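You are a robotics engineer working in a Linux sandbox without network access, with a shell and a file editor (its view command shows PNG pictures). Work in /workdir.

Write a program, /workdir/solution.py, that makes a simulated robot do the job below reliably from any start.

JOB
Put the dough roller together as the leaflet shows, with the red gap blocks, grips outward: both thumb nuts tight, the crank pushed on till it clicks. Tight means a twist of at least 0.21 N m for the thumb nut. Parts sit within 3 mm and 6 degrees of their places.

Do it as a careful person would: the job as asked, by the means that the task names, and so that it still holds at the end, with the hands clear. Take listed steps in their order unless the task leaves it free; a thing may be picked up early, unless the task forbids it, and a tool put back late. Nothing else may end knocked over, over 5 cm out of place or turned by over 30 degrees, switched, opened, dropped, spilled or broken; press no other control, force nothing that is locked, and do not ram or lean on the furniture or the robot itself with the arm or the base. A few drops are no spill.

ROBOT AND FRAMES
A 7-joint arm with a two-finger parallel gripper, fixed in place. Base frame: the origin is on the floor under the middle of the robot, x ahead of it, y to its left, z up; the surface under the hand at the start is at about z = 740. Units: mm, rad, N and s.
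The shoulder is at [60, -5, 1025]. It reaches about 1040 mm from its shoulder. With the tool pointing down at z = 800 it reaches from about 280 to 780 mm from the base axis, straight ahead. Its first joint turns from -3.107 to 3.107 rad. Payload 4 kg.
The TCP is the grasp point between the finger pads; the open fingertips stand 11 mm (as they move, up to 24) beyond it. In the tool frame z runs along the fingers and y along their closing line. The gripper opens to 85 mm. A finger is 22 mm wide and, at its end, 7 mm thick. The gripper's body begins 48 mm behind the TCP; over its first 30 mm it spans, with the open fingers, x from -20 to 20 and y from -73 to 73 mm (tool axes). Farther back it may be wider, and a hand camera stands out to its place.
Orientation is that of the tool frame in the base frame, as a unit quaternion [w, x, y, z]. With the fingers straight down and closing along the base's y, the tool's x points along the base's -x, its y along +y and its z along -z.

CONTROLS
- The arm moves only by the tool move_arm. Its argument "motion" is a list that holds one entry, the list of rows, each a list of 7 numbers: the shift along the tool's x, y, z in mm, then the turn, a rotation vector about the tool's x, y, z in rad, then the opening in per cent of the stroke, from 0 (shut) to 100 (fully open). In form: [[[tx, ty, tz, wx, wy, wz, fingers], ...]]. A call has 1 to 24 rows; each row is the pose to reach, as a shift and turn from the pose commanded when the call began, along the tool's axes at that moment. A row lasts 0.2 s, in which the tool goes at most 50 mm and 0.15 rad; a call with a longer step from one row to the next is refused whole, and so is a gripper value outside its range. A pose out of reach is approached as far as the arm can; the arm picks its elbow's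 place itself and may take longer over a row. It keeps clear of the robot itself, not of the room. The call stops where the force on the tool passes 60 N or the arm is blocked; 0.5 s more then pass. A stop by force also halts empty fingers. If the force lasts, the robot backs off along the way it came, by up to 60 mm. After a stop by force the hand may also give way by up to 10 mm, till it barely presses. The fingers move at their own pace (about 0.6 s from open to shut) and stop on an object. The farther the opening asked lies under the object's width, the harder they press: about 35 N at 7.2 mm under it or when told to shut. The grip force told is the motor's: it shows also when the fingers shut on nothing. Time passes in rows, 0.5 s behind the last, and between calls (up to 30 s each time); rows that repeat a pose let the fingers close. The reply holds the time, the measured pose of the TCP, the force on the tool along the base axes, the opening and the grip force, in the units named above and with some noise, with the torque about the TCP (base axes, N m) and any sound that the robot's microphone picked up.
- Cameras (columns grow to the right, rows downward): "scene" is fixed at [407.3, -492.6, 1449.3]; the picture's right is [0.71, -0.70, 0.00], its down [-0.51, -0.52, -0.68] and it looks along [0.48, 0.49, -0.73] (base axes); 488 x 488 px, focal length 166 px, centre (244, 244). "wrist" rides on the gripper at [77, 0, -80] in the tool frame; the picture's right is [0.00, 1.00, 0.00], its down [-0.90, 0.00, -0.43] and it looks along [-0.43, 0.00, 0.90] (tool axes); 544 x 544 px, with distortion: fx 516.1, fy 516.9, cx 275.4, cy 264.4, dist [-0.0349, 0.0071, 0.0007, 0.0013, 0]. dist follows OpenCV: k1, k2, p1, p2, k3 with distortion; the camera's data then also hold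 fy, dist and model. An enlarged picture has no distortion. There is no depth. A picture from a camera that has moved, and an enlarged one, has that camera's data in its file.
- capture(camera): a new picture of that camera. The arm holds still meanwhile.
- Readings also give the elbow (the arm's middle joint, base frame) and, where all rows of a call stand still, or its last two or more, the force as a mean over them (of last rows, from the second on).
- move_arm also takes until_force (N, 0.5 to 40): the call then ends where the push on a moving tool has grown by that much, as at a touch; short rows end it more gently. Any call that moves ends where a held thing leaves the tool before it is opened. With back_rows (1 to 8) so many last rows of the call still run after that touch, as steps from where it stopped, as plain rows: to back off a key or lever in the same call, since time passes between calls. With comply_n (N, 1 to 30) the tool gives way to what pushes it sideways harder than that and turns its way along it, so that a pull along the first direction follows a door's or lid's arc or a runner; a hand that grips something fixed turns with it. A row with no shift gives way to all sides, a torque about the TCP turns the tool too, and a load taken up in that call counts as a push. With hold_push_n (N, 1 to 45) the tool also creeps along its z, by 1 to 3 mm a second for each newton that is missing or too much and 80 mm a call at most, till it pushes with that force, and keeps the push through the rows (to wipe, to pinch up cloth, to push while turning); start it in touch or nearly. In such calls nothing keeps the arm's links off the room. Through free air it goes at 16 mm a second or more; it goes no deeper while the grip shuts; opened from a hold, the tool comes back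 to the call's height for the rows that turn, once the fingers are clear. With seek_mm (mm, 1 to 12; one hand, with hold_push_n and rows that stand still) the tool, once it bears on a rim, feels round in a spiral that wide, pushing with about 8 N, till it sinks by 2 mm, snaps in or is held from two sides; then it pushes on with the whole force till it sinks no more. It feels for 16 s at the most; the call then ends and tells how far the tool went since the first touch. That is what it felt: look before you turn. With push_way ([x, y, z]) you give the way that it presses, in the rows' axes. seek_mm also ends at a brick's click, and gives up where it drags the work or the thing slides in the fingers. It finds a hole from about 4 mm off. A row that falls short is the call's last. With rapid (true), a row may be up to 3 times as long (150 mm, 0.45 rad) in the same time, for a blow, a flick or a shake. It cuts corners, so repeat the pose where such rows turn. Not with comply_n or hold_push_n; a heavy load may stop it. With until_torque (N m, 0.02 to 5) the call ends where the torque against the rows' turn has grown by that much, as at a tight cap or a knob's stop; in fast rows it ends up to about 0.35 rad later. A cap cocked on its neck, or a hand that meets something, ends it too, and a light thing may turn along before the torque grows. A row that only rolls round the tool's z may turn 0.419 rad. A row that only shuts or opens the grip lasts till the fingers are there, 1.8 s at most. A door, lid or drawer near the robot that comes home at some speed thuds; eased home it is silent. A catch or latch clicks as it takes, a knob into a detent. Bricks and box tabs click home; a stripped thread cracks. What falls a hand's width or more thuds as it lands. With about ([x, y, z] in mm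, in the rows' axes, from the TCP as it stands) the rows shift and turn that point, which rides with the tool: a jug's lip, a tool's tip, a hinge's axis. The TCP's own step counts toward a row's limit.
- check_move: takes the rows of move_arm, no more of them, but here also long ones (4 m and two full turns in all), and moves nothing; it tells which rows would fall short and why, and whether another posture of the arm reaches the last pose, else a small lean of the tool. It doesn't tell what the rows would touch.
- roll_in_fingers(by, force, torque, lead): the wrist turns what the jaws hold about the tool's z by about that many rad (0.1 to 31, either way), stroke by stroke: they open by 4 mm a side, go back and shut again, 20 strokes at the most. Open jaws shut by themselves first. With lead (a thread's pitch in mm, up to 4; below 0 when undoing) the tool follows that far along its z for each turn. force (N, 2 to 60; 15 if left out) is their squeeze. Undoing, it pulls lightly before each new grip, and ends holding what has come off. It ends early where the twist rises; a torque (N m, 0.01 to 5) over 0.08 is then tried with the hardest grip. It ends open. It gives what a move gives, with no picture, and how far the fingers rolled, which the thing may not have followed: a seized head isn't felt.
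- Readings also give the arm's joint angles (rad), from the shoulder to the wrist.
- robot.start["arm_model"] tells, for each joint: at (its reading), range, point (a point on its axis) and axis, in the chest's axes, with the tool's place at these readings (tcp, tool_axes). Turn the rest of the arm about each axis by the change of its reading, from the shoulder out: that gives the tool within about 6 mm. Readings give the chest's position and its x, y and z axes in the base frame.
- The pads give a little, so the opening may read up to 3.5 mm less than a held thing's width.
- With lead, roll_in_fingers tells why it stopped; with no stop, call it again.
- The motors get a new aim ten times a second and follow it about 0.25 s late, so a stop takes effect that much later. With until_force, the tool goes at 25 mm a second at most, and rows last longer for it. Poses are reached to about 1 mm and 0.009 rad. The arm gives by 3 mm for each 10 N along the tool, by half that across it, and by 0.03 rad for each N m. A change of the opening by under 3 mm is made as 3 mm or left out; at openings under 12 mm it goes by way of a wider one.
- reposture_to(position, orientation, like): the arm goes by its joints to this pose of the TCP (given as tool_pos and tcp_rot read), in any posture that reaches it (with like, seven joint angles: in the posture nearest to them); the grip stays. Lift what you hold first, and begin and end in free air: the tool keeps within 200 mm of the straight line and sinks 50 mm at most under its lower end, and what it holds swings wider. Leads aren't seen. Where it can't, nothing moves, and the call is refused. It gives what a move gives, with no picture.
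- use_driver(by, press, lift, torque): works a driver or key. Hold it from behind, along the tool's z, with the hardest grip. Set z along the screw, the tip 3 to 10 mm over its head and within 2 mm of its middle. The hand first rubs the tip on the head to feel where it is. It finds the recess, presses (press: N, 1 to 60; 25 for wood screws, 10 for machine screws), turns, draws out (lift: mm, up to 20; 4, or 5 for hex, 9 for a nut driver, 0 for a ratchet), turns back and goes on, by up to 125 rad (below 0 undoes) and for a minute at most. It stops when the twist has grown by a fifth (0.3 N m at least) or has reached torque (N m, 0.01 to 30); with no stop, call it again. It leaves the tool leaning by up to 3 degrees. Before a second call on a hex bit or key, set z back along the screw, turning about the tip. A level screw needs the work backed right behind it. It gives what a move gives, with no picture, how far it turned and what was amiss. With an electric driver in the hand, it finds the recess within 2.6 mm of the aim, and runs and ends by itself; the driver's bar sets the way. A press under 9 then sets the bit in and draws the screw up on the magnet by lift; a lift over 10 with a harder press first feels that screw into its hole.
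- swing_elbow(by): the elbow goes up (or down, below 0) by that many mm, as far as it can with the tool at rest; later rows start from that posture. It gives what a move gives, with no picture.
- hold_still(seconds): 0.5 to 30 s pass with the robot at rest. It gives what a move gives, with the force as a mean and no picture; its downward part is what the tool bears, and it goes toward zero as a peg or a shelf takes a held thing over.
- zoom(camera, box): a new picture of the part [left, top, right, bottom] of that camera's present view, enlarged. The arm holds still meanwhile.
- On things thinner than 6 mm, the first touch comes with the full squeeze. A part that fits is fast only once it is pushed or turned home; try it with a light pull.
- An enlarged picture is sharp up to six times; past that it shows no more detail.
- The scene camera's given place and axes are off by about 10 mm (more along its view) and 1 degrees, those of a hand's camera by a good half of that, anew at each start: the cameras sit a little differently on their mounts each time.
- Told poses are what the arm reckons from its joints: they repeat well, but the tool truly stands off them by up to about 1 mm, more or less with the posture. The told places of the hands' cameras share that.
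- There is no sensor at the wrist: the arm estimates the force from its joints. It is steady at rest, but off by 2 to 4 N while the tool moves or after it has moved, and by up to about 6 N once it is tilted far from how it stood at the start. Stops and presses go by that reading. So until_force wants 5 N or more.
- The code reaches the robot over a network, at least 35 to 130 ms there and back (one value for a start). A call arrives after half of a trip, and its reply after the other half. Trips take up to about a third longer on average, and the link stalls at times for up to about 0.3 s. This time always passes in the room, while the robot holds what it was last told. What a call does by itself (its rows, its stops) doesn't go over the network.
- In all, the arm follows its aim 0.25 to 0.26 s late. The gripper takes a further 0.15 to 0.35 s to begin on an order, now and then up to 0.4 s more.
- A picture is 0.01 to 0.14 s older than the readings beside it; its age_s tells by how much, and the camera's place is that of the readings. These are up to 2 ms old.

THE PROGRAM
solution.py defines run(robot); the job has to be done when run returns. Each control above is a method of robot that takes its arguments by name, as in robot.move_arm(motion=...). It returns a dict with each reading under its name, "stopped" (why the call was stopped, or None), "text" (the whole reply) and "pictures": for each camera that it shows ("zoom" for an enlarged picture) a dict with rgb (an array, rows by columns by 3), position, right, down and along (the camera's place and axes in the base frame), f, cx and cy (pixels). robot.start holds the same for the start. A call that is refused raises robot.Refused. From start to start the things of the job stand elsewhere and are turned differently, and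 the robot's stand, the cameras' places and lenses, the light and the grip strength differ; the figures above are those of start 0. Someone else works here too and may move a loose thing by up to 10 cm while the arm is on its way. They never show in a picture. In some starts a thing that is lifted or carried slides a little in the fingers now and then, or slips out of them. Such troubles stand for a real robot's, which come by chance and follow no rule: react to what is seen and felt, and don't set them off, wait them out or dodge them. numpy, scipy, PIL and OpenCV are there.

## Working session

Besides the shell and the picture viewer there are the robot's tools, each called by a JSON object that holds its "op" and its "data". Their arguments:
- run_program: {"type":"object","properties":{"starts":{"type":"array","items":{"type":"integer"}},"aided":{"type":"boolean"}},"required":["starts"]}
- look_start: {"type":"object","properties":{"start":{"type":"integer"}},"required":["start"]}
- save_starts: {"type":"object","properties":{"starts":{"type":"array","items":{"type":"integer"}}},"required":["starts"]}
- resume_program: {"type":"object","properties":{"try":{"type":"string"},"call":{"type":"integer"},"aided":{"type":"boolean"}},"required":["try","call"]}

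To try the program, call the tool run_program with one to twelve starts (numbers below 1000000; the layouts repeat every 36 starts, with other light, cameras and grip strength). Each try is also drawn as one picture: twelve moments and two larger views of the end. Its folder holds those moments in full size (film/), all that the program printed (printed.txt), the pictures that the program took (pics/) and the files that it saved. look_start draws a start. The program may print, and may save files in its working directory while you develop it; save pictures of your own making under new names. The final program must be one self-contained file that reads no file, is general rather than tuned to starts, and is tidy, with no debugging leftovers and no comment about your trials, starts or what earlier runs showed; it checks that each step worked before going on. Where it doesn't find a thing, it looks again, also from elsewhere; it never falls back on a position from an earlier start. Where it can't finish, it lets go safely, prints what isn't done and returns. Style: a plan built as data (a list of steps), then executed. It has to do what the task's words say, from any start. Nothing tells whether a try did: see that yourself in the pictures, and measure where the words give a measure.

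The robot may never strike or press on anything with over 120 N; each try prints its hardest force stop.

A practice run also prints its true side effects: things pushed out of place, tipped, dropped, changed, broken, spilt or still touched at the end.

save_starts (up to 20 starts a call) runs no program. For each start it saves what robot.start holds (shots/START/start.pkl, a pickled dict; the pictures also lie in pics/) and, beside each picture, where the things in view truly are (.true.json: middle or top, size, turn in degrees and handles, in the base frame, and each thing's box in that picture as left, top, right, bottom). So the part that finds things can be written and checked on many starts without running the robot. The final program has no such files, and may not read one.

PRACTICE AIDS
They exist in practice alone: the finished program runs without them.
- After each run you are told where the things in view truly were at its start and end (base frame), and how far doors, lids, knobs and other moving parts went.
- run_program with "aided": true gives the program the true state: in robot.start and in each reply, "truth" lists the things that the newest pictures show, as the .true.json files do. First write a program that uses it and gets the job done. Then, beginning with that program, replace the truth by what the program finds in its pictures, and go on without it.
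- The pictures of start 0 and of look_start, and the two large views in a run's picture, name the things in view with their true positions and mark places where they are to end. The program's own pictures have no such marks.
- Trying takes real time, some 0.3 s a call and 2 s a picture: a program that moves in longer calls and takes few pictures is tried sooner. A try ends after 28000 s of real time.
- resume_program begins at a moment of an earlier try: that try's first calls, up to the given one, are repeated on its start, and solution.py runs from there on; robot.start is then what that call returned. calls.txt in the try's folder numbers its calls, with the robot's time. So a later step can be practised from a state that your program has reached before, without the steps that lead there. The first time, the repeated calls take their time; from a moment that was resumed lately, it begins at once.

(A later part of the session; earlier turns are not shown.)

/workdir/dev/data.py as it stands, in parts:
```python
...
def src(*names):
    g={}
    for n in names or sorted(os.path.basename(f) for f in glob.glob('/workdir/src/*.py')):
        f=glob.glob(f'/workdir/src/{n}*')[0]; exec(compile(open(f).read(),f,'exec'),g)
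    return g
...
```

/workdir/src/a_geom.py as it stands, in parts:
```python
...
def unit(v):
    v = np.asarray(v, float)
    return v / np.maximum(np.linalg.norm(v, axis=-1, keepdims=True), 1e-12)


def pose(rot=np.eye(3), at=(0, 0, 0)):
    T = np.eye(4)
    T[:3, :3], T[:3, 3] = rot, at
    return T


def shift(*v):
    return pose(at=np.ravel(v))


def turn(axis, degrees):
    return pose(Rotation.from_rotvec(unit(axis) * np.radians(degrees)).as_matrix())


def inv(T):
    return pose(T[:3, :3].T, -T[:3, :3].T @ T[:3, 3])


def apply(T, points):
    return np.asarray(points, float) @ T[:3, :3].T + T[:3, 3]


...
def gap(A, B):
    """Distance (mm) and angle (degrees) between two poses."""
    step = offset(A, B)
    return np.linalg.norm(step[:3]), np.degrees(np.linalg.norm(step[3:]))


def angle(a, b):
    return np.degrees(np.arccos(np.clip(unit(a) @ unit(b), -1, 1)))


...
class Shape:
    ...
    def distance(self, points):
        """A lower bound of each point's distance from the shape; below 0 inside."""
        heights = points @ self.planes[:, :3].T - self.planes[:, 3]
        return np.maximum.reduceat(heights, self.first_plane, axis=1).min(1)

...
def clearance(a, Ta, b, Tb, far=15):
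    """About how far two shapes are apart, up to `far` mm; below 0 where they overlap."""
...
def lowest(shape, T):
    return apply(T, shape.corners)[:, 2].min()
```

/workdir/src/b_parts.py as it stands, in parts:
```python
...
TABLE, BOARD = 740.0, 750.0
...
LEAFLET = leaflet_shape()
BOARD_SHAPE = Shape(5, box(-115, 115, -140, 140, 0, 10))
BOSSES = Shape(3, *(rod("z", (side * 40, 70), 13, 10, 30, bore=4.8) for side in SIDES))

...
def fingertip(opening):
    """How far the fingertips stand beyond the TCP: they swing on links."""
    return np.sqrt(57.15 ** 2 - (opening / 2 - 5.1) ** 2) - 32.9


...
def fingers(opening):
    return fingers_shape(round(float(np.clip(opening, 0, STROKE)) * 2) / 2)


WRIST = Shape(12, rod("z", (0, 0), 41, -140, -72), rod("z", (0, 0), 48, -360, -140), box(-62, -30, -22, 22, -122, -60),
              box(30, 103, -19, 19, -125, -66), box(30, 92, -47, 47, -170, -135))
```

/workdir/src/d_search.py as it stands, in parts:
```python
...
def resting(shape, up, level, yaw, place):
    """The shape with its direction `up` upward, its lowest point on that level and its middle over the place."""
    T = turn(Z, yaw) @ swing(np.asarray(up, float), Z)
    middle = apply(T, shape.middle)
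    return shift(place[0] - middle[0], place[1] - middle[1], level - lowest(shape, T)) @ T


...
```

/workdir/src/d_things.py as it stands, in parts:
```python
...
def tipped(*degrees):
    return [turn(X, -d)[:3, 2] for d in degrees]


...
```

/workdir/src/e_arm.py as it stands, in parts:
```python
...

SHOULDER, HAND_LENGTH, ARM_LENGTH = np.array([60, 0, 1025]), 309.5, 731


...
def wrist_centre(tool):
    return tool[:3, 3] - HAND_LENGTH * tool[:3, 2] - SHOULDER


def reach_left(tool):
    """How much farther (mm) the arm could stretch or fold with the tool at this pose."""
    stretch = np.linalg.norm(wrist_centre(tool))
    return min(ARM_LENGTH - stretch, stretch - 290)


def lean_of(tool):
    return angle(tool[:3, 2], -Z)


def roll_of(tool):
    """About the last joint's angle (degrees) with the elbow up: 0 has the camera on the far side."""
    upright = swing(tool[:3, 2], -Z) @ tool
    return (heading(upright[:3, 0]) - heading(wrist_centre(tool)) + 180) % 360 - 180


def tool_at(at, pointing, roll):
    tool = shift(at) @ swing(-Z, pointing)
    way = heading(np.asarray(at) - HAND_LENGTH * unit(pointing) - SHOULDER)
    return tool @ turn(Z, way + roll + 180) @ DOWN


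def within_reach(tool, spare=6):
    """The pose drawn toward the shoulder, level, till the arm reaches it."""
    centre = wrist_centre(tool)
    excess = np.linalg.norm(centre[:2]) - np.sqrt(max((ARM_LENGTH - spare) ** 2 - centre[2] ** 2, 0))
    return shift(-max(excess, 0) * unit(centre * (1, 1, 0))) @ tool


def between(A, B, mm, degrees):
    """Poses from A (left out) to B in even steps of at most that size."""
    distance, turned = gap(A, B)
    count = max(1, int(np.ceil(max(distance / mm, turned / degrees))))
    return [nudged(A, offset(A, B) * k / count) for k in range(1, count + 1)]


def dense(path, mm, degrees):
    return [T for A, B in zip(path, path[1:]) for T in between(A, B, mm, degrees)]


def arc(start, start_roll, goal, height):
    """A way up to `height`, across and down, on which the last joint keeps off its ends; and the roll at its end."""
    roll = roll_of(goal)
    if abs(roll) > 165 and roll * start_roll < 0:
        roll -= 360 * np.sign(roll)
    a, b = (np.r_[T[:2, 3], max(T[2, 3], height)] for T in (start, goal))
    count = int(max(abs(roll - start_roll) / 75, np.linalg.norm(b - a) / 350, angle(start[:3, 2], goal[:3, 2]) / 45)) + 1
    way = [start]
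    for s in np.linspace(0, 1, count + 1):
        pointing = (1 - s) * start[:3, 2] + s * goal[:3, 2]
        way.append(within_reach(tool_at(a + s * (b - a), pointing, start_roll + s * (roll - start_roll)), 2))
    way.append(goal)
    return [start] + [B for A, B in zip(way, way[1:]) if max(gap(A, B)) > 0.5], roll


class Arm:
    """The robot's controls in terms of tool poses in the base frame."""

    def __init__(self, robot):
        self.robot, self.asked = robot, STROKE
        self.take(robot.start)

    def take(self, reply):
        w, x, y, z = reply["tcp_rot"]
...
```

```bash
cd /workdir && sed -i 's/(side \* 40, 70), 13/(side * 40, 84), 13/' src/b_parts.py && python - <<'E'
s=open('/workdir/src/e_arm.py').read()
s=s.replace('''SHOULDER, HAND_LENGTH, ARM_LENGTH = np.array([60, 0, 1025]), 309.5, 731
''','''SHOULDER, UPPER_ARM, FOREARM, HAND_LENGTH = np.array([60, 0, 1025]), 421, 314.3, 309.5
ARM_LENGTH, WRIST_BEND = 731, 114
''')
s=s.replace('''def lean_of(tool):''','''def forearm(tool):
    """The elbow, taken to stand straight up, and the wrist."""
    centre = wrist_centre(tool)
    stretch, out = np.linalg.norm(centre), unit(centre)
    along = np.clip((stretch ** 2 + UPPER_ARM ** 2 - FOREARM ** 2) / (2 * stretch), -UPPER_ARM, UPPER_ARM)
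    return SHOULDER + along * out + np.sqrt(UPPER_ARM ** 2 - along ** 2) * unit(Z - out[2] * out), SHOULDER + centre


def reachable(tool, spare=0):
    elbow, wrist = forearm(tool)
    return reach_left(tool) > spare and angle(wrist - elbow, tool[:3, 2]) < WRIST_BEND


def lean_of(tool):''')
i=s.index('def arc('); j=s.index('class Arm:')
s=s[:i]+'''def arc(start, start_roll, goal, height):
    """Poses at that height from over the start to over the goal, on which the last joint keeps off its ends."""
    roll = roll_of(goal)
    if abs(roll) > 165 and roll * start_roll < 0:
        roll -= 360 * np.sign(roll)
    a, b = (np.r_[T[:2, 3], max(T[2, 3], height)] for T in (start, goal))
    count = int(max(abs(roll - start_roll) / 75, np.linalg.norm(b - a) / 350, angle(start[:3, 2], goal[:3, 2]) / 45)) + 1
    way = []
    for s in np.linspace(0, 1, count + 1):
        pointing = (1 - s) * start[:3, 2] + s * goal[:3, 2]
        way.append(within_reach(tool_at(a + s * (b - a), pointing, start_roll + s * (roll - start_roll)), 2))
    return way


'''+s[j:]
open('/workdir/src/e_arm.py','w').write(s)
E
cat > src/f_bench.py <<'E'


# ---------------------------------------------------------------- what stands on the table, and ways round it

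class Thing:
    """A thing that has been seen. Once it is built in, `seat` is its pose in the frame's axes."""

    def __init__(self, kind, T):
        self.kind, self.name, self.shape, self.pose, self.seat = kind, kind.name, kind.shape, T, None

    @property
    def middle(self):
        return apply(self.pose, self.shape.middle)


class Bench:
    def __init__(self):
        self.things, self.top = [], None

    def named(self, name):
        return [thing for thing in self.things if thing.name == name]

    @property
    def frame(self):
        return self.named("frame")[0]

    def others(self, *skip):
        return [(thing.shape, thing.pose) for thing in self.things if thing not in skip]

    def move_frame(self, T):
        self.frame.pose = T
        for thing in self.things:
            if thing.seat is not None:
                thing.pose = T @ thing.seat

    def room(self, shape, T, skip=(), far=12):
        """How far a shape at this pose is from the table and the things on it, up to `far` mm."""
        least = min(far, lowest(shape, T) - TABLE)
        for other, U in self.others(*skip):
            if least > 0:
                least = clearance(shape, T, other, U, least)
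        return least

    def hand_room(self, tool, opening, skip=(), far=12):
        """The same for the hand and forearm; only the fingers may touch the things to skip."""
        least = self.room(WRIST, tool, (), far + 3) - 3
        for leaflet in self.named("leaflet"):
            least = min(least, LEAFLET.distance(apply(inv(leaflet.pose), np.linspace(*forearm(tool), 12))).min() - 55)
        return self.room(fingers(opening), tool, skip, least) if least > 0 else least

    def clear(self, path, opening, load=None):
        """Whether the hand, with a load (a thing and its pose in the tool's axes), keeps clear along a path."""
        def room(tool):
            if load is None:
                return self.hand_room(tool, opening)
            thing, held = load
            kept, self.things = self.things, [other for other in self.things if other is not thing]
            least = min(self.hand_room(tool, opening), self.room(thing.shape, tool @ held))
            self.things = kept
            return least

        ends = [(T[:3, 3], room(T) - 1) for T in (path[0], path[-1])]
        for T in dense(path, 18, 9):
            need = min(10, *(least + 0.04 * np.linalg.norm(T[:3, 3] - at) for at, least in ends))
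            if not reachable(T, -3) or room(T) < need:
                return False
        return True

    def routes(self, start, roll, goal, opening, load=None):
        """Clear ways from one pose of the tool to another, the lowest first; each is a list of legs."""
        if abs(roll_of(goal) - roll) < 50 and gap(start, goal)[1] < 60 and self.clear([start, goal], opening, load):
            yield [[goal]]
        for height, back in itertools.product((840, 890, 940, 990, 1040, 1090, 1140), (0, 90, 180)):
            first, last = (T @ shift(0, 0, -back) if T[2, 3] < height else T for T in (start, goal))
            over = arc(first, roll, last, height)
            legs = [[first], over[:1], over[1:], [last], [goal]]
            legs = [leg for leg, before in zip(legs, [[start]] + legs) if max(gap(before[-1], leg[-1])) > 0.5]
            if self.clear([start] + sum(legs, []), opening, load):
                yield legs
E
cat > src/g_grasps.py <<'E'


# ---------------------------------------------------------------- grasps, and choosing among them

# tool: the tool's pose in the part's axes
Grasp = namedtuple("Grasp", "tool width cost")
# part: a pose of the part; it comes and goes along `way` for `mouth` mm; lean: the most that the tool may lean there
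Spot = namedtuple("Spot", "part way mouth cost lean", defaults=(Z, 20, 0, 80))
# opening: that of the open fingers; back: where the open hand comes from or goes to
Hold = namedtuple("Hold", "cost spot tool opening back")


def pinch(point, closing, pointing, width, depth, cost=0):
    """The two grasps (camera on either side) whose fingertips stand `depth` mm beyond the point."""
    at = np.asarray(point, float) + (depth - fingertip(width)) * pointing
    return [Grasp(pose(np.c_[np.cross(y, pointing), y, pointing], at), width, cost) for y in (closing, -closing)]


def downward(axis, degrees):
    return -turn(axis, degrees)[:3, 2]


def roller_grasps():
    return [g for pitch in range(-32, 33, 8) for g in pinch((0.5, 0, 0), Y, downward(Y, pitch), 36, 10)]


def block_grasps():
    grasps = []
    for pitch, out in itertools.product(range(-30, 71, 10), (0, 3.5)):
        rise = np.radians(max(pitch, 0))
        inward = np.radians(max(-pitch, 0))
        point = (16 + out - 4 * np.sin(rise) + 17 * np.tan(inward), 0, 19 - 5 * np.sin(inward))
        grasps += pinch(point, Y, downward(Y, pitch), 14, 7, out + 20 * inward)
    for roll, depth in itertools.product(range(-110, 111, 10), (3, 7)):
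        grasps += pinch((0, 0, 16), X, downward(X, roll), 32, depth, 10 - depth)
    return grasps


def bridge_grasps():
    return [g for pitch, roll in itertools.product(range(-30, 31, 10), range(-30, 31, 15))
            for g in pinch((0, 0, 7), turn(X, roll)[:3, 1], turn(X, roll)[:3, :3] @ downward(Y, pitch), 13.8, 6)]


def nut_grasps():
    return pinch((0, 0, 15), Y, -Z, 29.5, 7)[:1] + [
        g for pitch in (10, 20, 30, 40, 50) for g in pinch((0, 0, 10), Y, downward(Y, pitch), 29.5, 3)]


def feed_grasps():
    grasps = []
    for roll, y in itertools.product(range(-90, 91, 10), (-16, -8, 0, 8, 16)):
        sin, cos = abs(np.sin(np.radians(roll))), np.cos(np.radians(roll))
        if y * roll <= 0:
            grasps += pinch((55.5, y, 64.8 + max(8 * sin, 11 * sin - 3 * cos)), X, downward(X, roll), 4.6, 0,
                            0.1 * abs(y + 16 * np.sin(np.radians(roll))))
    return grasps


def crank_grasps():
    return [g for pitch, roll in itertools.product(range(-30, 31, 10), range(-180, 180, 20))
            for g in pinch((15, 37, 0), turn(X, roll)[:3, 1], turn(X, roll)[:3, :3] @ downward(Y, pitch), 21.4, 7)]


def spun(axis, step):
    return [turn(axis, a) for a in range(0, 360, step)]


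# twins: turns that leave the part as it is; parks: its directions that point up where it is put down for a new grasp
Handling = namedtuple("Handling", "grasps twins parks")
HANDLING = {
    "steel roller": Handling(roller_grasps, spun(X, 10), [Z]),
    "wooden roller": Handling(roller_grasps, [a @ b for a in spun(Z, 180) for b in spun(X, 10)], [Z]),
    "red block": Handling(block_grasps, [np.eye(4)], [Z, Y, -Y]),
    "bridge": Handling(bridge_grasps, spun(Z, 180), [Z]),
    "thumb nut": Handling(nut_grasps, spun(Z, 20), [Z]),
    "feed table": Handling(feed_grasps, spun(Z, 180), tipped(68.5)),
    "crank": Handling(crank_grasps, [np.eye(4)], [Z, -Z])}


@lru_cache(None)
def grasps_of(name):
    """The part's grasps in which only the pads touch it."""
    shape = KINDS[name].shape
    return [g for g in HANDLING[name].grasps() if clearance(fingers(g.width + 2), g.tool, shape, np.eye(4)) > 0.3
            and clearance(WRIST, g.tool, shape, np.eye(4)) > 3]


def strain(tool):
    """A cost for poses that are hard on the arm."""
    return (lean_of(tool) / 20) ** 2 + (max(abs(roll_of(tool)) - 60, 0) / 50) ** 2 + (max(30 - reach_left(tool), 0) / 12) ** 2


def best_hold(bench, thing, spots, grasp):
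    """The best way to have the part in this grasp at any of the spots, or None."""
    options = []
    for spot in spots:
        tool = spot.part @ grasp.tool
        if (lean_of(tool) < spot.lean and abs(roll_of(tool)) < 166
                and reachable(tool) and reachable(shift(spot.way * spot.mouth) @ tool)):
            options.append((spot.cost + strain(tool), spot, tool))
    best, lay = None, thing.pose
    for cost, spot, tool in sorted(options, key=lambda option: option[0]):
        if best is None or cost < best.cost:
            hold = free_hold(bench, thing, spot, tool, grasp.width)
            if hold is not None and (best is None or cost + hold.cost < best.cost):
                best = hold._replace(cost=cost + hold.cost)
    thing.pose = lay
    return best


def free_hold(bench, thing, spot, tool, width):
    """How the hand can come to and go from the part at this spot; the cost tells how tight that is."""
    least = 8
    for out in np.linspace(0, spot.mouth, int(spot.mouth / 20) + 2):
        thing.pose = shift(spot.way * out) @ spot.part
        least = min(least, bench.hand_room(shift(spot.way * out) @ tool, width, [thing], least))
        if least < 1.2:
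            return None
    thing.pose, holds = spot.part, []
    for spread, away in itertools.product((18, 9), (-tool[:3, 2], Z)):
        room, back = least, shift(55 * away) @ tool
        for T in [tool] + between(tool, back, 19, 10):
            room = min(room, bench.hand_room(T, width + spread, [thing], room)) if room >= 1.2 else room
        if room >= 1.2 and reachable(back):
            holds.append(Hold(16 / room + (18 - spread) / 3, spot, tool, width + spread, back))
            if room == least:
                break
    return min(holds, key=lambda hold: hold.cost, default=None)


def parking_spots(bench, thing):
    """Poses in free, handy places of the table where the part could be put down."""
    shape, handling = thing.shape, HANDLING[thing.name]
    cells = GRID[::3, ::3][cv2.erode(bench.top.astype(np.uint8), np.ones((15, 15), np.uint8))[::3, ::3] > 0]
    places = []
    for level in (TABLE, BOARD):
        points = cells + (level + 14) * Z
        free, edge = np.full(len(points), 130.0), np.full(len(points), -1e3)
        for other in bench.things:
            local = apply(inv(other.pose), points)
            if other.name == "board":
                edge = np.maximum(edge, (BOARD_SHAPE.high - np.abs(local))[:, :2].min(1))
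            elif other is not thing:
                free = np.minimum(free, other.shape.distance(local))
        edge *= 1 if level == BOARD else -1
        out = np.linalg.norm((points - SHOULDER)[:, :2], axis=1)
        score = free - 0.3 * np.abs(out - 520) - 0.08 * np.linalg.norm(points - thing.middle, axis=1)
        fits = (free > shape.radius + 12) & (edge > shape.radius + 6)
        places += [(s, p, level) for s, p in zip(score[fits], points[fits])]
    chosen = []
    for _, point, level in sorted(places, key=lambda place: -place[0]):
        if len(chosen) < 4 and all(np.linalg.norm(point - other) > 110 for other, _ in chosen):
            chosen.append((point, level))
    yaws = [0] if thing.name == "thumb nut" else range(0, 360, 30)
    return [resting(shape, up, level, yaw, point) for point, level in chosen for up in handling.parks for yaw in yaws]


class Planner:
    """Finds the cheapest chain of carries that takes a part to its seat, by way of the table if need be."""

    def __init__(self, bench, thing, start, seats):
        self.bench, self.thing, self.grasps = bench, thing, grasps_of(thing.name)
        self.holds = [self.holds_at(start), self.holds_at(seats)]

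    def holds_at(self, spots):
        spots = [spot._replace(part=spot.part @ twin) for spot in spots for twin in HANDLING[self.thing.name].twins]
        return [best_hold(self.bench, self.thing, spots, grasp) for grasp in self.grasps]

    def first_carry(self):
        """The grasp's number and the site's (1 is the seat) for the first carry, or None."""
        costs = np.array([[np.inf if hold is None else hold.cost + grasp.cost / 2 for hold, grasp in zip(holds, self.grasps)]
                          for holds in self.holds])
        if len(costs) == 2 and costs.sum(0).min() > 60 and np.isfinite(costs).any(1).all():
            parks = parking_spots(self.bench, self.thing)
            self.holds += [self.holds_at([Spot(T)]) for T in parks]
            if parks:
                return self.first_carry()
        carries = (costs[:, None] + costs[None]).min(2) + 25
        left = np.where(np.arange(len(costs)) == 1, 0, np.inf)
        for _ in range(2):
            left = np.minimum(left, (carries + left).min(1))
        site = 1 + int((carries[0] + left)[1:].argmin())
        return (int((costs[0] + costs[site]).argmin()), site) if np.isfinite(carries[0, site] + left[site]) else None
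E
cat > dev/t8.py <<'E'
from data import *
import time
G=src('a','b','c','d_search','d_things','e','f','g'); globals().update(G)
np.set_printoptions(precision=1,suppress=True,linewidth=200)
for n in HANDLING:
    gs=grasps_of(n); print(n,len(gs),len(HANDLING[n].grasps()))
print([ (round(angle(g.tool[:3,2],-Z)*np.sign(-g.tool[0,2])),g.cost.round(1)) for g in grasps_of('red block') if g.width==14][::2])
E
cd dev && python t8.py
```

```text
steel roller 18 18
wooden roller 18 18
red block 124 136
bridge 70 70
thumb nut 11 11
feed table 118 118
crank 192 252
[(-30, np.float64(10.5)), (-30, np.float64(14.0)), (-20, np.float64(7.0)), (-20, np.float64(10.5)), (-10, np.float64(3.5)), (-10, np.float64(7.0)), (0, np.float64(0.0)), (0, np.float64(3.5)), (10, np.float64(0.0)), (10, np.float64(3.5)), (20, np.float64(3.5)), (30, np.float64(3.5)), (40, np.float64(3.5)), (50, np.float64(3.5)), (60, np.float64(3.5)), (70, np.float64(3.5))]
```

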